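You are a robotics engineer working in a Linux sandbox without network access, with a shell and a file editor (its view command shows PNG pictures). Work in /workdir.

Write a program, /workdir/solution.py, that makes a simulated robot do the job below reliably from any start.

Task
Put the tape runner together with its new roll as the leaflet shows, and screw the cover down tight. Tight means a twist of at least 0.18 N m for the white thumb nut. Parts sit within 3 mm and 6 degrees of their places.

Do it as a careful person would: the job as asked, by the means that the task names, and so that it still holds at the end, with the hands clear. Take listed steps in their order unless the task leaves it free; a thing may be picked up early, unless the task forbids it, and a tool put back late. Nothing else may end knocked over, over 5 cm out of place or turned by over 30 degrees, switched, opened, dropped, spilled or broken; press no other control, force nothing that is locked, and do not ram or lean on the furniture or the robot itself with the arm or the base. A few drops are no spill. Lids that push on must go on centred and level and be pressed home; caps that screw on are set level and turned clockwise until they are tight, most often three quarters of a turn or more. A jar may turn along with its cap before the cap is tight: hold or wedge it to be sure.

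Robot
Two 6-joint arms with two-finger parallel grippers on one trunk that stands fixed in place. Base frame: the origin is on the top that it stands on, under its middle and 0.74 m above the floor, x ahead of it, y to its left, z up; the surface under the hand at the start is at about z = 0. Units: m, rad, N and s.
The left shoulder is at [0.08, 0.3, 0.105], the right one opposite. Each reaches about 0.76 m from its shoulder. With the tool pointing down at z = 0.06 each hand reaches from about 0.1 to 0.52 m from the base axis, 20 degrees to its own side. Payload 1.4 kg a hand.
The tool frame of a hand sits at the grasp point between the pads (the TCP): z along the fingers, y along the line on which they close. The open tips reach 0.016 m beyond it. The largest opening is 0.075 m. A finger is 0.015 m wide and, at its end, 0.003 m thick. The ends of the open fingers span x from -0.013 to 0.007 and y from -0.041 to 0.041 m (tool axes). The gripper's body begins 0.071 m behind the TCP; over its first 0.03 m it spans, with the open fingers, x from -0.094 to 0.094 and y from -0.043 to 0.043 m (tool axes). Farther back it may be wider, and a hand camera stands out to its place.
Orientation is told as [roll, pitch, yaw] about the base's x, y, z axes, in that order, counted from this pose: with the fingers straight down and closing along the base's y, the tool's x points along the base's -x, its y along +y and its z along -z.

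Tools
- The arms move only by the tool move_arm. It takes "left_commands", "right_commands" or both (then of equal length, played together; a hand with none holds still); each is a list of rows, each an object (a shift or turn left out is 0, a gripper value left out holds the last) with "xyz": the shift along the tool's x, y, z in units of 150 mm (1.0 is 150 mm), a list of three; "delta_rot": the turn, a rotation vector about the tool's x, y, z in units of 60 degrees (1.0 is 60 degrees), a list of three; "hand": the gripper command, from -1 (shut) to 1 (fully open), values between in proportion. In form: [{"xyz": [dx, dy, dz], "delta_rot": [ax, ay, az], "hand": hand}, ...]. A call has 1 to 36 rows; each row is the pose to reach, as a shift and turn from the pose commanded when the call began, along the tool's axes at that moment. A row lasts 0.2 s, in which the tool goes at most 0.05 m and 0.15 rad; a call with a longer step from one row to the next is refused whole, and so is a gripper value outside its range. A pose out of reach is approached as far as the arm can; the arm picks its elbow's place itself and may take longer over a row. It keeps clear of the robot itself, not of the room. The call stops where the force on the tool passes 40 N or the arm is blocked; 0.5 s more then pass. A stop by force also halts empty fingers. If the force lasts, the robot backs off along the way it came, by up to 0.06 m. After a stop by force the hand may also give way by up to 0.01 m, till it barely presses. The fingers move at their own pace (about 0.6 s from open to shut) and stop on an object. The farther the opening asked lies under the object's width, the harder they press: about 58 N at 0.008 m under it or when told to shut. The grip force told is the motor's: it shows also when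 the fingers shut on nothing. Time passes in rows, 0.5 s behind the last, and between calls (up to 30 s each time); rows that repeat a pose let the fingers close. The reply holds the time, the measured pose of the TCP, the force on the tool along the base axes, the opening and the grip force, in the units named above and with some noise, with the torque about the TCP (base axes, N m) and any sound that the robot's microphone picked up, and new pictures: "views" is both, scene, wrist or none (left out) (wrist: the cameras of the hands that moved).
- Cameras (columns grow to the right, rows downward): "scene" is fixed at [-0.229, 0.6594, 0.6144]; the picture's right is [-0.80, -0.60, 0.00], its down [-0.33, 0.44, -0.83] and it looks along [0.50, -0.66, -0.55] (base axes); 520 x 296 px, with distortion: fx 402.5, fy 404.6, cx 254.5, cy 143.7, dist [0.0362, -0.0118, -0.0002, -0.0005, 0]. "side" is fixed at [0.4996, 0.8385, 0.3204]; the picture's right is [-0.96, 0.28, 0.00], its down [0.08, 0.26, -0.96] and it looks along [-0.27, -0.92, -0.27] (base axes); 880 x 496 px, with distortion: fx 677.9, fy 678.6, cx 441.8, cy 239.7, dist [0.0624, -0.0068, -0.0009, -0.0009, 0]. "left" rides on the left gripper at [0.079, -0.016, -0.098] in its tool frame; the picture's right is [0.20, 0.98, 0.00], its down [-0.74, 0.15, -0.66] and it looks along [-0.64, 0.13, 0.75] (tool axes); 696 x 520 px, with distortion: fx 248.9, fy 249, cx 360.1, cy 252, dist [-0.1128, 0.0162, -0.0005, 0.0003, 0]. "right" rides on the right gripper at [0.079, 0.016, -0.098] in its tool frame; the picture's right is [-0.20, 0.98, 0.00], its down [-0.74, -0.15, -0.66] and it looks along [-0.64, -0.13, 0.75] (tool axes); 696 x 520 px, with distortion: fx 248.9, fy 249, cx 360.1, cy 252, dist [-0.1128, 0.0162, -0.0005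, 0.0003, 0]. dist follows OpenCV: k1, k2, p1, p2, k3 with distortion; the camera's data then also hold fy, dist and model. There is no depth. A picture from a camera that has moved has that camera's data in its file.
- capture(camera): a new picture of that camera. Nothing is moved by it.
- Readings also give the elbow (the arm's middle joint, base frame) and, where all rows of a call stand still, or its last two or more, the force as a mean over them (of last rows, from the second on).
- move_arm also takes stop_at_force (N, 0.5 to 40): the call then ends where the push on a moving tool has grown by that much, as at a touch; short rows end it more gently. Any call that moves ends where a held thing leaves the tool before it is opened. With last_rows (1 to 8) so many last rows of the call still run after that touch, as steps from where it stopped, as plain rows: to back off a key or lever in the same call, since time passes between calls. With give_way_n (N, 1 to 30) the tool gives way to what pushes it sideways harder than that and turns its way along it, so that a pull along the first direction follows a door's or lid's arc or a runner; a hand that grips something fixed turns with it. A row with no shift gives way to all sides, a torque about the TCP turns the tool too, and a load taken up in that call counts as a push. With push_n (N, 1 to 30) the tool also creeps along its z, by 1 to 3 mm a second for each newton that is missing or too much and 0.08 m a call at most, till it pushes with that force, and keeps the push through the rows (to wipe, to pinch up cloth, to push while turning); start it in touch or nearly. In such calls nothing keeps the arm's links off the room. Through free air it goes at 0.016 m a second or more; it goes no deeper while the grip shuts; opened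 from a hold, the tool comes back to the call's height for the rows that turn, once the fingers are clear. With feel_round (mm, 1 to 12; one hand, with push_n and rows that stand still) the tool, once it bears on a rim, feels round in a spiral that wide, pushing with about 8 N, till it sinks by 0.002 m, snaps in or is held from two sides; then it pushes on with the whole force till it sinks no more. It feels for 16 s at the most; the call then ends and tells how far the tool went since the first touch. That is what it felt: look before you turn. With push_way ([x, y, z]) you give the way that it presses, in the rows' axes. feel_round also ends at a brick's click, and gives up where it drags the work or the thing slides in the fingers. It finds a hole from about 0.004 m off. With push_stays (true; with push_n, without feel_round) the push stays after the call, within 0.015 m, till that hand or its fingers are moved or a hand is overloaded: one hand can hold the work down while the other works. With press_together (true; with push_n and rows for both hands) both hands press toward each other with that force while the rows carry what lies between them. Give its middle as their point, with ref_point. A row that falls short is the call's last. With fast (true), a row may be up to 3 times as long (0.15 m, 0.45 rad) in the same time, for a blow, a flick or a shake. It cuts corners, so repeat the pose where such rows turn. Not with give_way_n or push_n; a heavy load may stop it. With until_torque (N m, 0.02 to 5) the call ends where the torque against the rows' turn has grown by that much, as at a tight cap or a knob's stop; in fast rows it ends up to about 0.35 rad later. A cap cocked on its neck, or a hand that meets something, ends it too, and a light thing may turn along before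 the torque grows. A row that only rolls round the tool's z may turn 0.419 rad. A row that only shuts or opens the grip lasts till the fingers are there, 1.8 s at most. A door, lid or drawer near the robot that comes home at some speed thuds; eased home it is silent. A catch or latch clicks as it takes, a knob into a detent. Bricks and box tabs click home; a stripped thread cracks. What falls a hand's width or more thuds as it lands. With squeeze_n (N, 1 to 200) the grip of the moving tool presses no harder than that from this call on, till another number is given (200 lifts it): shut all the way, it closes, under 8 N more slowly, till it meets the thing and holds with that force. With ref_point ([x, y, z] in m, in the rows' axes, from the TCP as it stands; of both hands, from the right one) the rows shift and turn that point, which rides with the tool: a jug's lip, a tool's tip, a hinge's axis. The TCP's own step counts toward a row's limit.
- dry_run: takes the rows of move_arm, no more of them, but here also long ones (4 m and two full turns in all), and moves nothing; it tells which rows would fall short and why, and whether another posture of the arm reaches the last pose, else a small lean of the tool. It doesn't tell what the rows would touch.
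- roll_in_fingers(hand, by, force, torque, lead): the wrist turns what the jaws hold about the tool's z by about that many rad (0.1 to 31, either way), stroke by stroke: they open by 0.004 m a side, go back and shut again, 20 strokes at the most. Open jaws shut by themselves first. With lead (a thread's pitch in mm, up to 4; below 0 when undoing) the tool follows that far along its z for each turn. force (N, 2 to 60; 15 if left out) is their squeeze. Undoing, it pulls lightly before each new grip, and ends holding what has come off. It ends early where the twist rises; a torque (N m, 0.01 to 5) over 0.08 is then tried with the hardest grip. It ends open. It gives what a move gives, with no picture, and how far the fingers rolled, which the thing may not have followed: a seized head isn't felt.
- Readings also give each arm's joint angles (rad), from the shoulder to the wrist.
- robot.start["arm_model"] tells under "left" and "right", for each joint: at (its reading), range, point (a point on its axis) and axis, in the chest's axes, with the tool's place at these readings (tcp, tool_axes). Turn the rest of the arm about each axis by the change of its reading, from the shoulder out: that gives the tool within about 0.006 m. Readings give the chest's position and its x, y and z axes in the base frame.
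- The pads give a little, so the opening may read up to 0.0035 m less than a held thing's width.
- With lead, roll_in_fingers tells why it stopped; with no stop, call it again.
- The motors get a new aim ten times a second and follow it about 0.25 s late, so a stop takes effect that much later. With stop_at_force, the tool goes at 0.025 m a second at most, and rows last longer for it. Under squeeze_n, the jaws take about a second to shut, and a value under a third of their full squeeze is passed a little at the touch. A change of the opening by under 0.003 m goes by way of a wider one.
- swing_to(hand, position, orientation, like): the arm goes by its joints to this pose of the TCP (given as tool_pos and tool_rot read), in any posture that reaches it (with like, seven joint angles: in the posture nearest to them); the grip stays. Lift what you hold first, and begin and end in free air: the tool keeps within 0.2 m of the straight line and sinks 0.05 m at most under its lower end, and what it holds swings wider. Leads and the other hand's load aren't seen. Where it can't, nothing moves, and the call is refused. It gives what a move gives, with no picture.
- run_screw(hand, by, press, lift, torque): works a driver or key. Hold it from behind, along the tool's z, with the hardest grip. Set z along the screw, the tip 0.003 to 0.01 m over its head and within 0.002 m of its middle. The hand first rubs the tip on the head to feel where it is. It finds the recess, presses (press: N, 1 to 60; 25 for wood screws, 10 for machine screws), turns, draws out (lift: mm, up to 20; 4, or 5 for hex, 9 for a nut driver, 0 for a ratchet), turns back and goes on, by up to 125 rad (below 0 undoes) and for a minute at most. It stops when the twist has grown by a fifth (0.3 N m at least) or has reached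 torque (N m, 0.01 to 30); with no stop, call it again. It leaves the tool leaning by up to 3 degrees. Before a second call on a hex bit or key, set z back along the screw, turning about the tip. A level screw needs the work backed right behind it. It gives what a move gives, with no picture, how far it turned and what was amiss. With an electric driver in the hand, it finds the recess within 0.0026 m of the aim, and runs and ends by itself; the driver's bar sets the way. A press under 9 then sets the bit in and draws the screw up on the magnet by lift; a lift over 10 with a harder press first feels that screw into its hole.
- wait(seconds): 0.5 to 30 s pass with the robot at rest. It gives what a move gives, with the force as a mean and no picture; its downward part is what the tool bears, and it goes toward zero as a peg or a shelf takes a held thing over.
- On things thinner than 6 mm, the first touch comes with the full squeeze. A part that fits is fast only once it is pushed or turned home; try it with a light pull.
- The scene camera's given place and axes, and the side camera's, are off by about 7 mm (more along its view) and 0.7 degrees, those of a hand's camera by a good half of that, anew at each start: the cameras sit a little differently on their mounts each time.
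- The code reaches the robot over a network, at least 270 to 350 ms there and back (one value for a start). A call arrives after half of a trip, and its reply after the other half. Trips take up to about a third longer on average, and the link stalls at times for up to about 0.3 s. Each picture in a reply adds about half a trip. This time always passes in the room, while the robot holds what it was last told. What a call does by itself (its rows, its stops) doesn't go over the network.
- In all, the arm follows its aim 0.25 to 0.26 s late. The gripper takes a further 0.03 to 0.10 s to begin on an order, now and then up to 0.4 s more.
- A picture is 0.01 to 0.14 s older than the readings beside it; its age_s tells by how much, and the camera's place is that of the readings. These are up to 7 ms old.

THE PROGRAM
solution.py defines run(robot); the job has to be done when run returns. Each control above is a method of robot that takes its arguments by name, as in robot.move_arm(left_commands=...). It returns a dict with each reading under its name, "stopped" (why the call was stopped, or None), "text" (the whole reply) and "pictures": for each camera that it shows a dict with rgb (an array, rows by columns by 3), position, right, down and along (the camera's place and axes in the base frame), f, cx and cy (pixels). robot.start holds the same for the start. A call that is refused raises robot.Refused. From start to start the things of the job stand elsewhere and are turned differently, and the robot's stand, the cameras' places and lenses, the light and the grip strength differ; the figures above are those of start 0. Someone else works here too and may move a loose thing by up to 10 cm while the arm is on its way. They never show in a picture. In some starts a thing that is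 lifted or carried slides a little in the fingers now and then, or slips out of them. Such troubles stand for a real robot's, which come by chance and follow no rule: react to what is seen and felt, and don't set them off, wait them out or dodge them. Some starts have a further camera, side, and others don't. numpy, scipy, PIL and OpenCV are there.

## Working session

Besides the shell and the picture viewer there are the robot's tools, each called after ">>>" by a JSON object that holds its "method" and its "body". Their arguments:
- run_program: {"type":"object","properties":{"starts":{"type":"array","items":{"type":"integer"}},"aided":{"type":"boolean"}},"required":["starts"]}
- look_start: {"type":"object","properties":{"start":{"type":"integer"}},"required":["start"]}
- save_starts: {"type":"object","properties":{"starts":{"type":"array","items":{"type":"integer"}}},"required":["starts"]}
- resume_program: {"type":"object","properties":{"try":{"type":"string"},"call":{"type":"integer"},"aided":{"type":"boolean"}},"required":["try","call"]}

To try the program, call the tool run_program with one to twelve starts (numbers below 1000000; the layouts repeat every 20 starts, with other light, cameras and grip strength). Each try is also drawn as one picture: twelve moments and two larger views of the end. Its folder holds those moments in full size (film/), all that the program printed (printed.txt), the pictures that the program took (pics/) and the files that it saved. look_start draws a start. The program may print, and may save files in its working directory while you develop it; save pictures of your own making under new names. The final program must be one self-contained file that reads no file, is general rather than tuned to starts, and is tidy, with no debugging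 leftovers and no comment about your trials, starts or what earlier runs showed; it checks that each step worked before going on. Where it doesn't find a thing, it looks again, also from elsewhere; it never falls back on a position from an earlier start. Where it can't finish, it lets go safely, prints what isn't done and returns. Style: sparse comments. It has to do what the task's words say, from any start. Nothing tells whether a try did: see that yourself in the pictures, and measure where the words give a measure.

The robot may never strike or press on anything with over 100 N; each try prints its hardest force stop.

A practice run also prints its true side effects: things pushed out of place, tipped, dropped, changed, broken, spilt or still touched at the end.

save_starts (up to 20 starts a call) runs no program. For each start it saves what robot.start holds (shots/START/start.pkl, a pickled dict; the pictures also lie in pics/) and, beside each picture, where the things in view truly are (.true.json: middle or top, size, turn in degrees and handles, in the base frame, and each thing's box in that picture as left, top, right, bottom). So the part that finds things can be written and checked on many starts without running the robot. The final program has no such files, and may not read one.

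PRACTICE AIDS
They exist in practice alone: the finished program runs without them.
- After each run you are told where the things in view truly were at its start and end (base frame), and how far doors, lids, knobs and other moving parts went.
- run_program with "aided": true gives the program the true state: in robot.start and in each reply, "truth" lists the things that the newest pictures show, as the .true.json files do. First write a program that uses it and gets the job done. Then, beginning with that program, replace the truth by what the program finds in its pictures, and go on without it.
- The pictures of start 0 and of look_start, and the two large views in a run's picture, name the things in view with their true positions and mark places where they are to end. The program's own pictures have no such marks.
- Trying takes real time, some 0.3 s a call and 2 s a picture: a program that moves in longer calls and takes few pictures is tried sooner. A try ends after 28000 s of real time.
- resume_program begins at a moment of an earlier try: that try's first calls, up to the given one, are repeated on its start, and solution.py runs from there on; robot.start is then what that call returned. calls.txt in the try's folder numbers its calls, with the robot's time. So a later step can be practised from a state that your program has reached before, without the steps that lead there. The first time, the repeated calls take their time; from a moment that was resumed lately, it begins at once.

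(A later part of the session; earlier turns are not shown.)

```bash
cd /workdir; cat src/f_world.py
```

```text
# ---------------------------------------------------------------- the scene

BOARD = 8 * MM
CELL = 2.5 * MM
GROUND = np.stack(np.meshgrid(np.arange(0.04, 0.68, CELL), np.arange(-0.56, 0.68, CELL), indexing="ij"), -1)
LEAFLET = Solid(prism([(172, -270), (172, 270), (380, -270), (380, 270)], 0).tolist()
                + box((362, 380), (-270, 270), (265,)).tolist())
WALL = Solid(box((-500, 400), (-900, -640), (0, 500)))
COLUMNS = [Solid(prism(ring(62, (30, 0), 12), 0, 600))] + [
    Solid(corners) for y in (-300, 300)
    for corners in (prism(ring(42, (62, y), 12), 0, 130), box((22, 98), (y - 102, y + 102), (0, 22)))]
FIT_FLOOR = doubt(0.12 * MM, 0.15 * DEG)


def stencil(mark, yaw, slant):
    """Positive where a mark, seen at a slant, covers its mid plane, and negative round that."""
    mark = mark @ rot(UP * yaw).T
    outline = (mark[:, :2] + np.outer(mark[:, 2] - mark[:, 2].mean(), slant)) / CELL
    half = int(np.abs(outline).max()) + 6
    corners = cv2.convexHull(np.round((outline[:, ::-1] + half) * 16).astype(np.int32))
    inside = cv2.fillConvexPoly(np.zeros((2 * half + 1,) * 2, np.float32), corners, 1, shift=4)
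    band = cv2.dilate(inside, cv2.getStructuringElement(cv2.MORPH_ELLIPSE, (9, 9))) - inside
    return inside / inside.sum() - band / band.sum()


class Scene:
    """What is known of the hands and the things, kept up from the hands' pictures."""

    def __init__(self, robot):
        self.robot, self.filter = robot, Filter()
        self.board = Thing("board", project_board(), self.filter)
        self.hands = [Hand(robot, side, self.board) for side in ("left", "right")]
        self.things = [Thing(name, shape, self.filter) for name, shape in (
            ("cover", runner_cover()), ("case", runner_case()),
            ("large wheel", wheel(32, 12, blue, leaving(blue))), ("small wheel", wheel(18, 8, yellow, yellow_edge)),
            ("tape roll", tape_roll()), ("spool", tube(15, 8.6, 15, red, leaving(red), 10)),
            ("guide roller", tube(7, 3.6, 20, green, green_edge, 15)),
            ("nose roller", tube(9, 3.6, 20, black, dark_edge, 15)), ("thumb nut", thumb_nut()))]
        self.cover, self.case, self.nut = self.things[0], self.things[1], self.things[-1]

    def fixtures(self):
        return [(self.board.pose, LEAFLET), (self.board.pose, WALL)] + [(np.eye(4), column) for column in COLUMNS]

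    def overhang(self, X):
        """How far points lie outside the board's outline."""
        return (np.abs(apply(inv(self.board.pose), X)[..., :2]) - self.board.shape.mark[0, :2]).max(-1)

    def blockers(self, hand, but=None, pose=None):
        """What may hide a thing from a hand's camera, as (pose in the camera's frame, solid, margin)."""
        pose = hand.pose if pose is None else pose
        solids = [(T, solid, 1.2 * MM) for T, solid in hand.solids(pose)]
        for other in self.hands:
            if other is not hand:
                solids += [(T, solid, 8 * MM) for T, solid in other.solids() + [(other.pose, CAMERA)]]
        for thing in self.things:
            if thing.known and thing is not but and not (but and thing.rides(but)):
                inside = thing is self.case and but is not self.board
                T = pose @ thing.local if thing is hand.load else thing.pose
                solids += [(T, solid, 0.7 * MM) for solid in thing.shape.solids[2 * inside:]]
        if but is not None and but is not self.board and but.known and self.overhang(but.middle) > 0:
            solids += [(T, solid, 0) for T, solid in self.board.solids()]
        back = inv(pose @ hand.mount)
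        return [(back @ T, solid, margin) for T, solid, margin in solids]

    def tracer(self, hand, view, thing, pose=None):
        """Gives a thing's edges in sight for a pose in the camera's frame, with all that rides on it."""
        blockers, back = self.blockers(hand, thing, pose), inv((hand.pose if pose is None else pose) @ hand.mount)
        riders = [other for other in self.things if other.rides(thing)]
        if thing is self.cover and riders:
            riders = self.case.solids()[2:3] + self.nut.solids() * (self.nut in riders)
        else:
            riders = [placed for other in riders for placed in other.solids()]
        riders = [(inv(thing.pose) @ T, solid, 0.7 * MM) for T, solid in riders]
        alike = self.case.shape.solids[:2] if thing is self.cover and self.case.known else []

        def trace(T):
            case = T @ self.case.local if self.case.parent is thing else back @ self.case.pose
            return trace_shape(view, T, thing.shape, blockers + [(T @ X, *rest) for X, *rest in riders],
                               [(case, solid, 1.5 * MM) for solid in alike])

        return trace

    def fit(self, hand, view, thing, T, covariance):
        return Fit(view, inv(hand.pose @ hand.mount) @ T, covariance + FIT_FLOOR,
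                   self.tracer(hand, view, thing), thing.shape.noise)

    def relation(self, hand, thing):
        return thing.jacobian() - carry(inv(hand.pose) @ thing.pose) @ hand.jacobian()

    def measure(self, hand, view, thing, slack=0.0):
        return self.fit(hand, view, thing, thing.pose, self.filter.project(self.relation(hand, thing)) + slack)

    def accept(self, hand, thing, fit):
        self.filter.fuse(self.relation(hand, thing), fit.info, fit.pull, FIT_FLOOR)
        foot = self.case if self.case.parent is thing else thing
        if thing.parent is None and not thing.resting and not self.on_case(foot):
            thing.resting = self.rest(foot)
        # How a thing leans is not to be told from afar.
        thing.stale &= not thing.resting and norm(fit.T[:3, 3]) > 0.17 + thing.shape.radius

    def on_case(self, thing):
        place = apply(inv(self.case.pose), thing.middle) * [1, 1, 0] + 2 * MM * UP
        return thing is not self.case and self.case.known and self.case.shape.solids[0].depth(place) < 0

    def in_cover(self, thing, T):
        """The cover's dark mouth can pass for a roller."""
        place = apply(inv(self.cover.pose) @ T, thing.shape.middle)
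        return thing.shape.reversible and self.cover.known and self.cover.shape.solids[0].depth(place) < 5 * MM

    def neighbour(self, thing, place):
        """How far a place is from the nearest other thing that is not in a hand."""
        return min([solid.depth(apply(inv(T), place)) for other in self.things
                    if other.known and other is not thing and not other.rides(thing) and other.parent not in self.hands
                    for T, solid in other.solids()], default=1)

    def propped(self, thing, T):
        """Whether a thing at T could lean on the board's edge or on a neighbour."""
        place, reach = apply(T, thing.shape.middle), thing.shape.radius + 6 * MM
        over = self.overhang(apply(T, thing.shape.corners))
        return over.min() < 6 * MM and over.max() > -6 * MM or self.neighbour(thing, place) < reach

    def rest(self, thing):
        """Takes in, and tells, whether a thing is flat on the ground or has only its lowest corner there."""
        T, J, shape = thing.pose, thing.jacobian(), thing.shape
        R, lying = T[:3, :3], shape.reversible and abs(T[2, 2]) < 0.5
        lean, error = R[:2] @ J[3:], rotvec(between(R[:, 2], UP))[:2]
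        if lying:
            lean, error = (unit(cross(R[:, 2], UP)) @ R @ J[3:])[None], np.array([-np.arcsin(R[2, 2])])
        corners = apply(T, shape.corners)
        over = self.overhang(corners)
        floors = [0.0] * int(over.max() > -5 * MM) + [BOARD] * int(over.min() < 5 * MM)

        def rise(point):
            return (R[2] @ carry(shift(*point))[:3] @ J)[None]

        most = 2.5 * np.sqrt(np.trace(self.filter.project(lean))) + norm(error)
        if len(floors) == 2 and self.filter.project(rise(shape.middle))[0, 0] > (1.5 * MM) ** 2:
            return False
        if len(floors) == 1 or most < 0.4 * BOARD / shape.radius:
            height = (shape.radius if lying else shape.middle[2]) - thing.middle[2]
            sink = min(np.add(floors, height), key=abs)
            if self.filter.assume(np.vstack([lean, rise(shape.middle)]), np.r_[error, sink],
                                  np.r_[np.full(len(error), 0.15 * DEG), 0.2 * MM], 16):
                return True
        low = corners[:, 2].argmin()
        sink = min(np.subtract(floors, corners[low, 2]), key=abs)
        self.filter.assume(rise(shape.corners[low]), np.array([sink]), np.array([0.7 * MM]), 9)
        return False

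    def ground_colours(self, hand, view, height):
        """The picture laid out on a level plane, and where it shows that plane."""
        X = np.dstack([GROUND, np.full(GROUND.shape[:2], height)])
        seen = apply(inv(hand.pose @ hand.mount), X)
        shown = view.shows(seen) & (norm(seen, axis=2) < 0.5)
        shown[shown] = ~hidden(seen[shown], self.blockers(hand)[:6])
        if self.board.known:
            local = apply(inv(self.board.pose), X)
            shown &= (local[..., 0] < 0.19) | (np.abs(local[..., 1]) > 0.27)
        return view.colours(view.pixels(seen)), shown

    def candidates(self, hand, view, thing):
        """Poses at which a picture has the thing's mark."""
        shape, eye = thing.shape, (hand.pose @ hand.mount)[:3, 3]
        floor = thing.pose[2, 3] if self.case.parent is thing else BOARD / 2
        height = shape.mark[:, 2].mean() + floor
        colours, shown = self.ground_colours(hand, view, height)
        tint = shape.tint(colours)
        if any(other.rides(thing) for other in self.things):
            on_board = self.overhang(np.dstack([GROUND, 0 * tint])) < -0.012
            tint = np.maximum(tint, 0.8 * on_board * (1 - wood(colours)))
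        tint = ((tint - 0.5 * (not shape.round)) * shown).astype(np.float32)
        if shape.round:
            scores = cv2.filter2D(tint, -1, stencil(shape.mark, 0, (0, 0))) * shown
        else:
            scores = cv2.blur(tint, (25, 25))
        for other in self.things:
            if other.known and other is not thing and other.shape.round == shape.round and other.parent is None:
                scores[norm(GROUND - other.middle[:2], axis=2) < max(other.shape.radius * 0.7, 0.015)] = 0
        found = []
        while len(found) < 4 and scores.max() > 0.08:
            place = GROUND[np.unravel_index(scores.argmax(), scores.shape)]
            near = norm(GROUND - place, axis=2) < 1.5 * shape.radius
            scores[near] = 0
            if shape.round:
                found.append(shift(*place, floor))
                continue
            slant, matches = (place - eye[:2]) / (eye[2] - height), []
            for yaw in np.arange(36) * 10 * DEG:
                match = cv2.filter2D(tint, -1, stencil(shape.mark, yaw, slant)) * near
                place = GROUND[np.unravel_index(match.argmax(), match.shape)]
                matches.append((match.max(), yaw, frame(rot(UP * yaw), np.r_[place, floor])))
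            best = max(matches, key=first)
            flipped = max((m for m in matches if np.cos(m[1] - best[1]) < 0), key=first)
            found += [best[2], flipped[2]]
        return found

    def postures(self, hand, view, thing, T, thorough):
        """The best fit of a thing near T: upright, lying or, where something may prop it, leaning."""
        shape, middle, best = thing.shape, shift(*thing.shape.middle), None
        guesses = [(0, 0, [0.015, 0.015, 0.02 if shape.round else 0.08])]
        if shape.reversible and shape.radius < 0.02:
            guesses += [(90, azimuth, [0.03, 0.2, 0.02]) for azimuth in range(0, 180, 30)]
        if self.propped(thing, T):
            free = [0.15, 0.15, 0.02] if shape.round else [0.06, 0.06, 0.08]
            guesses.insert(1, (0, 0, free))
            for k, lean in enumerate((22, 45, 72) if shape.round else ()):
                guesses += [(lean, azimuth + 30 * k, free) for azimuth in range(0, 360, 60)]
        for lean, azimuth, turn in guesses:
            guess = T @ middle @ frame(rot(UP * azimuth * DEG) @ rot([lean * DEG, 0, 0])) @ inv(middle)
            fit = self.fit(hand, view, thing, guess, doubt(6 * MM, turn, inv(middle)))
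            fit.merit = fit.score * fit.quality * (1 - 0.004 * fit.surprise) * (1 - 0.06 * (turn[0] > 0.05))
            fit.merit *= fit.groups / shape.groups
            if best is None or fit.merit > best.merit:
                best = fit
            if best.quality < 0.15 or best.quality > 0.85 and not thorough and turn[0] > 0.05:
                break
        return best

    def detect(self, hand, view, thing, places=None, thorough=False):
        """Seeks a thing afresh in a picture."""
        places = self.candidates(hand, view, thing) if places is None else places
        fits = [self.postures(hand, view, thing, T, thorough) for T in places]
        camera = hand.pose @ hand.mount
        thing.glimpses += [(f.merit, camera @ f.T) for f in fits if f.quality > 0.3]
        fits = [f for f in fits if f.quality > 0.65 and f.merit > 0.35 and f.share > 0.45 and f.surprise < 30
                and f.groups == thing.shape.groups and not self.in_cover(thing, camera @ f.T)]
        if not fits:
            return False
        best = max(fits, key=lambda fit: fit.merit)
        T = camera @ best.T
        if thing.shape.reversible and T[:3, 2] @ (UP + 0.3 * thing.pose[:3, 2]) < 0:
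            T = T @ thing.shape.flip
        if thing.shape.round:
            T[:3, :3] = between(thing.pose[:3, 2], T[:3, 2]) @ thing.pose[:3, :3]
        turn = 0.2 if self.propped(thing, T) or tilt(T) > 45 * DEG else 0.03
        thing.put(None, T, spread(10 * MM, [turn, turn, 0.02 if thing.shape.round else 0.1]))
        fit, thing.stale = self.fit(hand, view, thing, T, doubt(0.3 * MM, 0.01)), True
        if fit.count:
            self.accept(hand, thing, fit)
        return True

    def slack(self, thing):
        """The covariance of a slip in the fingers, or of a push across the table."""
        T, shape = thing.pose, thing.shape
        if thing.parent in self.hands:
            return doubt([4 * MM, 0, 4 * MM], [0, 0.12, 0.02], shift(*-PINCH) @ thing.local)
        turn = 0.12 if shape.round else 0.06
        if not thing.resting and self.propped(thing, T):
            return doubt(4 * MM, [turn, turn, 0.06 * (not shape.round)], shift(*-shape.middle))
        yaw = turn * (not shape.round or tilt(T) > 45 * DEG)
        return doubt([4 * MM, 4 * MM, 0], [0, 0, yaw], shift(*-thing.middle) @ T)

    def track(self, hand, view, thing, wanted):
        """Measures a known thing in a picture. Returns whether the picture shows it."""
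        fit = self.measure(hand, view, thing)
        if fit.count < 15 or fit.share < (0.03 if thing is self.board else 0.2 if wanted else 0.5):
            return False
        good = fit.quality > (0.45 if thing.parent in self.hands or fit.surprise < 6 else 0.6) and fit.surprise < 25
        if thing is not self.board and not (good and fit.quality > 0.8 and fit.surprise < 12):
            slack = self.slack(thing)
            loose = self.measure(hand, view, thing, slack)
            if loose.quality > max(0.6, fit.quality + 0.1 * good) and (wanted or loose.share > 0.8):
                thing.loosen(slack)
                fit, good = loose, True
        if good:
            self.accept(hand, thing, fit)
        elif thing is not self.board and thing.parent is None and fit.share > 0.75:
            if wanted or fit.quality < 0.25:
                good = self.detect(hand, view, thing)
                thing.known = good or fit.quality > 0.25
        return good

    def study(self, hand, view, wanted=(), seek=False):
        """Takes in a picture and returns the things that it shows."""
        seen = set()
        self.track(hand, view, self.board, False)
        for thing in sorted(self.things, key=lambda thing: thing in wanted):
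            if thing is self.case and thing.parent is self.cover:
                continue
            if thing.known:
                shown = self.track(hand, view, thing, thing in wanted)
            else:
                shown = (seek or thing in wanted) and self.detect(hand, view, thing)
            if shown:
                seen.add(thing)
        return seen

    def picture(self, hand):
        return View(self.robot.capture(camera=hand.side)["pictures"][hand.side])

    def look(self, hand, *wanted):
        """Takes a picture and tells whether it shows all the wanted things."""
        return self.study(hand, self.picture(hand), wanted) >= set(wanted)

    def find_board(self, shots):
        votes = np.zeros(GROUND.shape[:2], np.float32)
        for hand, reply, view in shots:
            hand.read(reply)
            colours, shown = self.ground_colours(hand, view, BOARD)
            votes += (wood(colours) - 0.3) * shown
        size = tuple(int(2 * half / CELL) for half in self.board.shape.mark[0, 1::-1])
        scores = cv2.blur(np.clip(votes, -0.5, 0.5), size, borderType=cv2.BORDER_CONSTANT)
        if scores.max() > 0.1:
            place = GROUND[np.unravel_index(scores.argmax(), scores.shape)]
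            self.board.put(None, shift(*place), spread([0.012, 0.012, 1e-5], [1e-5, 1e-5, 2 * DEG]))
            self.board.resting = True
        return self.board.known
```

```bash
cd /workdir; cat src/g_plan.py
```

```text
# ---------------------------------------------------------------- planning

HOVER, MARGIN = 0.04, 1.8 * MM


class Obstacles:
    def __init__(self, solids):
        self.solids = [solid for _, solid in solids]
        self.backs = [inv(T) for T, _ in solids]
        corners = [apply(T, solid.corners) for T, solid in solids]
        self.low = np.array([c.min(0) for c in corners]) - 0.025
        self.high = np.array([c.max(0) for c in corners]) + 0.025

    def gap(self, X):
        """The least distance of points from the table and the solids, up to 25 mm."""
        gap = min(X[:, 2].min(), 0.025)
        for i in np.flatnonzero(((self.low < X.max(0)) & (self.high > X.min(0))).all(1)):
            near = X[X[:, 2] < self.high[i, 2]]
            near = near[((near > self.low[i]) & (near < self.high[i])).all(1)]
            if len(near):
                gap = min(gap, self.solids[i].depth(apply(self.backs[i], near)).min())
        return gap


def grasp(shape, yaw, pitch, back=0.0):
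    """The tool's pose in a thing's frame."""
    return frame(tool_axes(yaw, pitch), shape.grip) @ shift(*-PINCH) @ shift(z=-back)


def spun(T, yaw, about):
    return shift(*about) @ frame(rot(UP * yaw)) @ shift(*-about) @ T


def lifted(T, height):
    return shift(z=height) @ T


def slant(G):
    """The angle between a grasp and the held thing's axis."""
    return np.arccos(np.clip(-G[2, 2], -1, 1))


def gape(shape):
    return min(shape.width + 0.016, OPEN)


class Planner(Scene):
    def __init__(self, robot):
        super().__init__(robot)
        self.reserved, self.margin = [], MARGIN

    def obstacles(self, hand, *ignored, others=True):
        solids = self.fixtures() + self.board.solids()
        for thing in self.things:
            if thing.known and thing not in ignored and thing is not hand.load and not thing.rides(hand):
                solids += thing.solids()
        for other in self.hands:
            if others and other is not hand:
                solids += other.solids() + [(other.pose, CAMERA)]
        return Obstacles(solids)

    def cloud(self, hand, opening=None):
        cloud = hand_cloud(max(hand.opening, opening or 0))
        return np.vstack([cloud, apply(hand.load.local, hand.load.shape.cloud)]) if hand.load else cloud

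    def crossings(self, hand, up, over):
        """Ways from one raised pose to another: direct, drawn in toward the shoulder, or clear of the trunk."""
        direct = hand.arc(up, over)
        yield direct
        for pull, T in product((0.05, 0.1), (direct[len(direct) // 2], over, up)):
            for way in (unit((hand.arm.waist - T[:3, 3]) * [1, 1, 0]), np.array([1, 0, 0])):
                via = shift(*way * pull) @ T
                if hand.reaches(via):
                    yield hand.arc(up, via) + hand.arc(via, over)

    def route(self, hand, goal, opening=None):
        """Up, across and down, as low as is clear."""
        obstacles, cloud = self.obstacles(hand), self.cloud(hand, opening)
        start, best = hand.pose, (1.5 * MM, None)
        for height in np.arange(min(start[2, 3], goal[2, 3]), 0.22, 0.008):
            up, over = hand.raised(start, height), hand.raised(goal, height)
            if up is None or over is None:
                break
            ends = min(obstacles.gap(apply(T, cloud)) for T in (up, over))
            for across in self.crossings(hand, up, over) if ends > best[0] + MM / 2 else []:
                if min(hand.headroom(hand.joints(T)[0]) for T in across) < -3 * MM:
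                    continue
                checked = [T for a, b in zip([up] + across, across) for T in straight(a, b, 0.015)]
                gap = min([ends] + [obstacles.gap(apply(T, cloud)) for T in checked])
                if gap > best[0] + MM / 2:
                    rise = [] if up is start else straight(start, up, 0.015) + [up]
                    sink = [] if over is goal else [over] + straight(over, goal)
                    best = gap, rise + across + sink
                if gap > min(0.013, ends - MM) or height < 0.1:
                    break
            if best[0] > 0.013:
                break
        return best[1]

    def strain(self, hand, *poses):
        """How awkward it is for an arm to be at these poses. Plans keep a margin for the grasp to come."""
        worst, margin = 0.0, hand.load is None
        for T in poses:
            q, slack = hand.joints(T)
            room = slack > 0.04 + 0.04 * margin and hand.headroom(q)
            if room <= 4 * MM * margin:
                return np.inf
            worst = max(worst, 0.06 / slack + 0.1 * q[5] ** 2 + 0.5 * np.cos(q[4]) ** 2 + np.exp(-room / 0.012))
        return worst + sum(4 * np.exp(-(min(distance(T, end) for T in poses) / 0.025) ** 2) for end in hand.balked)

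    def access(self, hand, obstacles, cloud, T, rise):
        """The cost of bringing the fingers to T and of rising from there."""
        cost = self.strain(hand, T, lifted(T, rise), T @ shift(z=-HOVER))
        for pose in (T, T @ shift(z=-0.015), T @ shift(z=-0.03)):
            if cost < np.inf:
                gap = obstacles.gap(apply(pose, cloud))
                cost += np.inf if gap < (-0.5 * MM if hand.load else self.margin) else 0.5 * MM / max(gap, 0.3 * MM)
        return cost

    def pitches(self, thing):
        """The leans of the tool against a thing's axis that are worth a try, in degrees."""
        if tilt(thing.pose) < 12 * DEG:
            return (0, -8, -16, -24, -32, 8, 16, 24, 32)
        return (56, 44, 32, 20, 10, 0, -8, -16, -24, -32, -42, -52, -62, -70, -90, -103, -109, -116)

    def pickups(self, hand, thing):
        """Ways to take hold of a thing, as (cost, grasp), one for each that is held alike."""
        shape, T = thing.shape, thing.pose
        obstacles, cloud = self.obstacles(hand, thing, others=False), hand_cloud(gape(shape))
        own = Obstacles([(lifted(pose, 1), solid) for pose, solid in thing.solids()])
        yaws = np.arange(24) * 15 * DEG
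        if thing is self.cover:
            yaws = yaws[::12]
        elif shape.round:
            yaws = yaws + heading(T[2, :2])
        found = {}
        for pitch in self.pitches(thing):
            for k, yaw in enumerate(yaws):
                for back in (0, 2 * MM, 4 * MM):
                    G = grasp(shape, yaw, pitch * DEG, back)
                    if abs((T @ G)[2, 1]) > 0.4 or self.strain(hand, T @ G) == np.inf:
                        break
                    cost = self.access(hand, obstacles, cloud, T @ G, 0.025)
                    if cost < np.inf and own.gap(apply(lifted(T @ G, 1), cloud)) > self.margin:
                        cost += abs(pitch) / 30 + back / (5 * MM) + abs((T @ G)[2, 1])
                        key = (pitch, back) if shape.round else (pitch, k)
                        found[key] = min(found.get(key, (np.inf,)), (cost, G), key=first)
                        if not shape.round:
                            break
        return sorted(found.values(), key=first)

    def placing(self, hand, thing, G, targets, rise, bound=np.inf):
        """The best (cost, pose) to which a thing so held can be brought.

        The targets are (cost, function from the grasp to a pose or None), cheapest first.
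        """
        obstacles = self.obstacles(hand, thing, others=False)
        cloud, best = hand_cloud(min(thing.shape.width + 0.01, OPEN)), (bound, None)
        for extra, target in targets:
            aim = target(G) if extra < best[0] else None
            if aim is None:
                continue
            spins = range(24 if thing.shape.round and tilt(aim) < 60 * DEG else 1)
            poses = [spun(aim, k * 15 * DEG, apply(aim, thing.shape.middle)) for k in spins]
            for least, T in sorted(((self.strain(hand, T @ G, lifted(T @ G, rise)), T) for T in poses), key=first):
                if extra + least >= best[0]:
                    break
                best = min(best, (extra + self.access(hand, obstacles, cloud, T @ G, rise), T), key=first)
        return best

    def transfer(self, thing, targets, rise):
        """The best (cost, hand, grasp, pose) to bring a thing to one of the targets."""
        best = (np.inf, None, None, None)
        for hand in self.hands:
            way = 2 * min(norm(hand.pose[:3, 3] - thing.middle), 0.2)
            for cost, G in self.pickups(hand, thing):
                more, T = self.placing(hand, thing, G, targets, rise, best[0] - cost - way)
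                if T is not None:
                    best = (cost + way + more, hand, G, T)
        return best

    def loose(self, but=None):
        return [thing for thing in self.things if thing.known and thing.parent is None and thing is not but]

    def spacing(self, thing, T, others):
        """How far a thing at T would be from each of the others, seen from above."""
        outline = cv2.convexHull(apply(T, thing.shape.corners)[:, :2].astype(np.float32))
        return [-max(cv2.pointPolygonTest(outline, point, True) for point in points) for points in others]

    def outline(self, thing, T):
        """Points round a thing at T, and one in its middle, seen from above."""
        hull = cv2.convexHull(apply(T, thing.shape.corners)[:, :2].astype(np.float32))[:, 0]
        points = np.vstack([np.linspace(a, b, int(norm(b - a) / 0.015) + 1, False)
                            for a, b in zip(hull, np.roll(hull, -1, 0))])
        return np.vstack([points[::1 + len(points) // 30], points.mean(0)]).tolist()

    def laid(self, thing, R, place):
        """The pose of a thing turned by R whose middle is over that place, or None on an edge."""
        T = frame(R, np.r_[place, 0] - R @ thing.shape.middle)
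        corners = apply(T, thing.shape.corners)
        over, local = self.overhang(corners), apply(inv(self.board.pose), corners)
        if local[:, 0].max() > 0.12 or over.min() < 0.015 and over.max() > -0.008:
            return None
        return lifted(T, BOARD * (over.max() < 0) - corners[:, 2].min())

    def reach(self, points):
        return cdist(np.reshape(points, (-1, 3))[:, :2], [hand.arm.waist[:2] for hand in self.hands])

    def siting(self, T):
        """How ill the case would lie for the work on it."""
        pins = apply(T, np.array(list(PINS.values())) * MM)
        reach = self.reach(pins)
        if self.overhang(pins).max() > -0.012 or self.overhang(pins[0]) > -0.025 or tilt(T) > 1.5 * DEG:
            return np.inf
        return (4 * ramp(reach[0].min(), 0.37, 0.45) + 2 * ramp(reach.max(0), 0.42, 0.54).sum()
                + 4 * ramp(pins[:, 0].min(), 0.22, 0.14))

    def sites(self):
        """Places for the case, as (cost, pose, things in the way), the best first."""
        others, found = self.loose(self.case), []
        outlines = [self.outline(thing, thing.pose) for thing in others]
        for yaw, x, y in product(np.arange(18) * 20 * DEG, np.arange(0.22, 0.4, 0.015), np.arange(-0.12, 0.15, 0.02)):
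            T = self.laid(self.case, rot(UP * yaw), (x, y))
            if T is not None and self.siting(T) < 1.2:
                gaps = np.array(self.spacing(self.case, T, outlines))
                cost = self.siting(T) + 0.4 * (1 - T[:3, 0] @ self.cover.pose[:3, 0])
                cost += np.where(gaps < 0.012, 4, np.exp(-gaps / 0.025)).sum()
                found.append((cost, T, [thing for thing, gap in zip(others, gaps) if gap < 0.012]))
        return sorted(found, key=first)

    def stood(self, thing, place, G):
        """The pose in which to let go of a round thing so that it ends up standing."""
        pitch = np.arctan2(G[2, 0], -G[2, 2])
        lean = np.clip(pitch, -36 * DEG, 24 * DEG) - pitch
        if abs(lean) < (27 if thing.shape.reversible else 35) * DEG:
            return self.laid(thing, rot(G[:3, 1] * lean), place)
        return None

    def spots(self, thing, ways=()):
        """Targets at which to put a thing down clear of the others, handy for these (hand, grasp) if any are."""
        turns = [(0, np.eye(3))]
        if not thing.shape.round:
            turns = [(0.4 * (1 - np.cos(a)), rot(UP * (heading(self.case.pose[:, 0]) + a)))
                     for a in np.arange(12) * 30 * DEG]
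        outlines, places = [self.outline(other, other.pose) for other in self.loose(thing)] + self.reserved, []
        for (cost, R), x, y in product(turns, np.arange(0.16, 0.46, 0.025), np.arange(-0.3, 0.45, 0.025)):
            T, reach = self.laid(thing, R, (x, y)), self.reach((x, y, 0))
            gaps = np.array(self.spacing(thing, T, outlines) if T is not None else [0])
            if (gaps > 0.018).all():
                cost += 2 * np.exp(-gaps / 0.03).sum() + 2 * ramp(reach.min(), 0.36, 0.46)
                cost += 2 * ramp(reach.min(), 0.26, 0.16) + ramp(x, 0.22, 0.14) + norm(thing.middle[:2] - (x, y))
                cost += sum(2 * np.exp(-(norm(old - (x, y)) / 0.04) ** 2) for old in thing.laid_at)
                places.append((cost, T, (x, y)))
        handy = [p for p in places if any(self.strain(hand, p[1] @ G, lifted(p[1] @ G, HOVER)) < 2 for hand, G in ways)]
        places = sorted(handy or places, key=first)
        if not thing.shape.round:
            return [(cost, lambda G, T=T: T) for cost, T, _ in places]
        places = places[:6] + places[6::max(2, len(places) // 16)]
        targets = [(cost, partial(self.stood, thing, place)) for cost, _, place in places]
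        # What lies on its side can be stood up only when it lies across an arm's reach.
        axis = thing.pose[:3, 2]
        for (cost, _, place), side in product(places, (-1, 1)) if abs(axis[2]) < 0.6 else ():
            waist = self.hands[self.reach((*place, 0)).argmin()].arm.waist
            yaw = heading(place - waist[:2]) + side * 90 * DEG - heading(axis)
            R = rot(UP * yaw) @ between(axis, axis * [1, 1, 0]) @ thing.pose[:3, :3]
            targets.append((cost + 6, lambda G, T=self.laid(thing, R, place): T))
        return sorted(targets, key=first)

    def share(self, hand, thing, T):
        """How much of a thing's outline a hand at T would see."""
        return self.tracer(hand, hand.lens, thing, T)(inv(T @ hand.mount) @ thing.pose)[1]

    def viewpoint(self, thing, tried):
        """The best (hand, pose, line of sight) from which a free hand sees a thing."""
        point, options = thing.middle, []
        for hand in self.hands:
            radial = heading(point - hand.arm.waist)
            for turn, pitch, farther, ahead, aside in product(
                    (0, 35, -35, 70, -70, 105, -105), (0, -15, -30, -45), (0, 0.04, 0.09),
                    (0.25, 0.45), (0, 0.6, -0.6)) if not hand.load else ():
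                R = tool_axes(radial + turn * DEG, pitch * DEG)
                way = R @ unit([-ahead, aside, 1])
                T = frame(R, point - (0.125 + thing.shape.radius + farther) * way - R @ hand.mount[:3, 3])
                cost = np.arccos(-way[2]) / 0.5 + farther / 0.06 + abs(aside) / 2
                cost += 2 * norm(T[:3, 3] - hand.pose[:3, 3])
                cost += sum(3 * np.exp(-(norm(way - old) / 0.35) ** 2) for old in tried)
                options.append((cost, hand, T, way))
        obstacles = {hand: self.obstacles(hand, others=False) for hand in self.hands}
        best = (np.inf, None, None, None)
        for cost, hand, T, way in sorted(options, key=first):
            if cost < best[0]:
                cost += self.strain(hand, T)
            if cost < best[0] and obstacles[hand].gap(apply(T, self.cloud(hand))) > 0.014:
                best = min(best, (cost + 6 * (1 - self.share(hand, thing, T)), hand, T, way), key=first)
        return best[1:]
```

```bash
cd /workdir; cat src/h_skills.py
```

```text
# ---------------------------------------------------------------- handling

# Poses to look round from: x, y, yaw, pitch. The first three are clear of the shelves wherever the board is.
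LOOKOUTS = [(0.29, 0.1, -45, -5), (0.2, 0.29, -10, 0), (0.25, 0.42, 25, -5), (0.36, 0.12, -30, -15),
            (0.38, 0.27, 0, -5)]


class Handler(Planner):
    surveys = 0

    def other(self, hand):
        return self.hands[hand is self.hands[0]]

    def move(self, hand, poses, opening=None, **options):
        if not hand.follow(poses, opening, **options):
            raise Setback(f"the {hand.side} hand was stopped: {hand.stopped}")
        if hand.load and hand.opening < hand.load.shape.width - 4.5 * MM:
            raise Setback(f"the {hand.load.name} has slipped out")

    def glide(self, hand, goal, step=0.012, **options):
        self.move(hand, straight(hand.pose, goal, step), **options)

    def drive(self, hand, goal, opening=None):
        if opening and opening < hand.opening - 0.01:
            hand.grip(opening)
        way = self.route(hand, goal, opening) if hand.joints(goal)[1] > 0 else None
        if way is None:
            hand.balked.append(goal)
            raise Setback(f"no clear way for the {hand.side} hand")
        self.move(hand, way, opening)

    def park(self, hand):
        if distance(hand.pose, hand.lookout(*PARK)) > 0.02:
            self.drive(hand, hand.lookout(*PARK))

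    def travel(self, hand, goal, opening=None):
        self.park(self.other(hand))
        self.drive(hand, goal, opening)

    def survey(self):
        """Finds the board and the things, from high enough to touch nothing."""
        shots = []
        for hand in self.hands:
            start = View(self.robot.start["pictures"][hand.side])
            hand.calibrate(start)
            for pose in LOOKOUTS[:1 + 2 * self.surveys] + [PARK]:
                self.move(hand, hand.arc(hand.pose, hand.lookout(*pose)), rest=2)
                shots.append((hand, hand.reply, self.picture(hand)))
            shots.insert(-1, (hand, self.robot.start, start))
        self.surveys = 1
        if not self.find_board(shots):
            raise Setback("the board is not to be found")
        for hand, reply, view in shots:
            hand.read(reply)
            self.study(hand, view, seek=True)

    def search(self, thing):
        """Looks all over the table, and then closely at what was most like the thing."""
        thing.known, thing.glimpses = False, []
        for place, hand in product(LOOKOUTS[::-1], self.hands):
            if not thing.known and not hand.load and hand.reaches(hand.lookout(*place)):
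                self.travel(hand, hand.lookout(*place), OPEN)
                self.study(hand, self.picture(hand), seek=True)
        visited = []
        for _, T in sorted(thing.glimpses, key=first, reverse=True):
            if not thing.known and len(visited) < 3 and all(norm(T[:3, 3] - old) > 0.05 for old in visited):
                visited.append(T[:3, 3])
                thing.local = shift(*T[:2, 3], BOARD / 2)
                self.inspect(thing)

    def examine(self, hand, thing):
        """Looks at a loose thing closely, with an open mind on how it leans."""
        view = self.picture(hand)
        seen = thing in self.study(hand, view, [thing])
        if seen and thing.shape.round and not thing.resting and not self.on_case(thing):
            self.detect(hand, view, thing, [shift(*thing.middle - thing.shape.middle)], thorough=True)
        thing.stale = not seen
        return seen

    def inspect(self, thing):
        """Looks from a few sides at where a thing was last, unless it is known well."""
        tried = []
        while thing.local[:3, 3].any() and len(tried) < 3 and (thing.stale or not thing.known):
            hand, pose, way = self.viewpoint(thing, tried)
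            if hand is None:
                break
            tried.append(way)
            self.travel(hand, pose)
            self.examine(hand, thing)

    def locate(self, thing):
        """Makes sure of where a thing is, looking all over the table if it has gone."""
        self.inspect(thing)
        if thing.stale or not thing.known:
            self.search(thing)
            if not thing.known:
                raise Setback(f"the {thing.name} is not to be found")
            self.inspect(thing)
            thing.stale = False

    def plan(self, thing, targets, rise):
        """The best transfer, taking either end of a lying tube for its foot."""
        best = self.transfer(thing, targets(), rise)
        if thing.shape.reversible and tilt(thing.pose) > 60 * DEG:
            thing.flip()
            other = self.transfer(thing, targets(), rise)
            if other[0] < best[0]:
                return other
            thing.flip()
        return best

    def take(self, thing, targets, rise=0.02):
        """Picks up a thing so that it can go to one of the targets. Returns whether there was a way."""
        for _ in range(4):
            self.locate(thing)
            _, hand, G, _ = self.plan(thing, targets, rise)
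            if hand is None:
                return False
            expected = thing.pose @ G
            self.travel(hand, expected @ shift(z=-HOVER), gape(thing.shape))
            if self.examine(hand, thing) and distance(expected, thing.pose @ G) < 8 * MM:
                self.pick(hand, thing, G)
                return True
        raise Setback(f"the {thing.name} is not where it seemed")

    def pick(self, hand, thing, G):
        for back in (0.018, 0):
            self.glide(hand, thing.pose @ G @ shift(z=-back))
            expected = thing.pose @ G
            thing.stale = not self.look(hand, thing)
            if thing.stale or distance(expected, thing.pose @ G) > 6 * MM:
                raise Setback(f"the {thing.name} is not between the fingers")
        if not hand.settle(thing.pose @ G, 1.2 * MM, 2) or distance(hand.pose, thing.pose @ G) > 5 * MM:
            raise Setback(f"the {hand.side} hand does not get to the {thing.name}")
        hand.grip(0)
        if abs(hand.opening - thing.shape.width + 1.5 * MM) > 3 * MM:
            hand.grip(gape(thing.shape))
            thing.stale = True
            raise Setback(f"the {thing.name} is not gripped squarely")
        self.hold(hand, thing)

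    def hold(self, hand, thing):
        """Takes in that the pads have centred and squared what they hold."""
        thing.attach(hand)
        hand.load = thing
        thing.loosen(doubt([0.6 * MM, 3 * MM, 0.4 * MM], [0.06, 0.015, 0.06], shift(*-PINCH) @ thing.local))
        across, grip = thing.local[1, :3], thing.shape.grip
        axes = np.eye(3)[::2] if thing is self.cover else [UP]
        J = np.array([np.r_[across, cross(grip, across)]] + [np.r_[0, 0, 0, cross(a, across)] for a in axes])
        error = -np.r_[apply(thing.local, grip)[1], np.dot(axes, across)]
        self.filter.assume(J @ self.filter.select(thing.slots), error, np.r_[0.25 * MM, [0.01] * len(axes)])

    def holding(self, hand, T):
        """The hand's pose at which its load is at T."""
        return T @ inv(hand.load.local)

    def release(self, hand, covariance):
        thing, hand.load = hand.load, None
        thing.attach(None)
        thing.loosen(covariance)
        thing.stale = True
        hand.grip(min(thing.shape.width + 0.01, OPEN))

    def withdraw(self, hand):
        for length in np.array([1, 0.75, 0.5, 0.25]) * HOVER:
            if hand.reaches(hand.pose @ shift(z=-length)):
                return self.glide(hand, hand.pose @ shift(z=-length))

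    def put_down(self, hand, targets):
        """Puts what a hand holds at one of the targets. Returns whether there was a way."""
        thing = hand.load
        _, T = self.placing(hand, thing, inv(thing.local), targets, 0.02)
        if T is None:
            return False
        self.travel(hand, self.holding(hand, lifted(T, 0.012)))
        self.look(hand, thing)
        self.glide(hand, self.holding(hand, lifted(T, -MM)), 0.004, rest=2)
        self.release(hand, doubt(2 * MM, 0.04))
        thing.laid_at.append(thing.middle[:2])
        if thing.shape.round and 3 * DEG < tilt(T) < 45 * DEG:
            thing.put(None, self.laid(thing, np.eye(3), thing.middle[:2]), spread(3 * MM, 0.05))
        self.withdraw(hand)
        self.examine(hand, thing)
        return True

    def let_go(self, hand):
        """Lowers what a hand holds until it touches, and opens."""
        height = apply(hand.load.pose, hand.load.shape.corners)[:, 2].min()
        hand.slide(lifted(hand.pose, -height), 0.004, stop_at_force=8)
        self.release(hand, doubt(0.01, 0.1))
        self.withdraw(hand)

    def recover(self, hand):
        """Takes stock of a hand's grip after a setback and lifts it out of harm's way."""
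        thing = hand.load
        if hand.stopped and "left the tool" not in hand.stopped:
            hand.back_off()
        if thing:
            hand.grip(0)
        if thing and hand.opening < thing.shape.width - 4.5 * MM:
            print(f"The {thing.name} has slipped out.")
            self.release(hand, doubt(0.01, 0.1))
            thing.put(None, lifted(thing.pose, BOARD - thing.pose[2, 3]), spread(0.01, 0.1))
            thing.known = False
        for height in (0.1, 0.085, 0.07):
            up = hand.raised(hand.pose, height)
            if up is not None:
                return hand.slide(up, 0.008)
```

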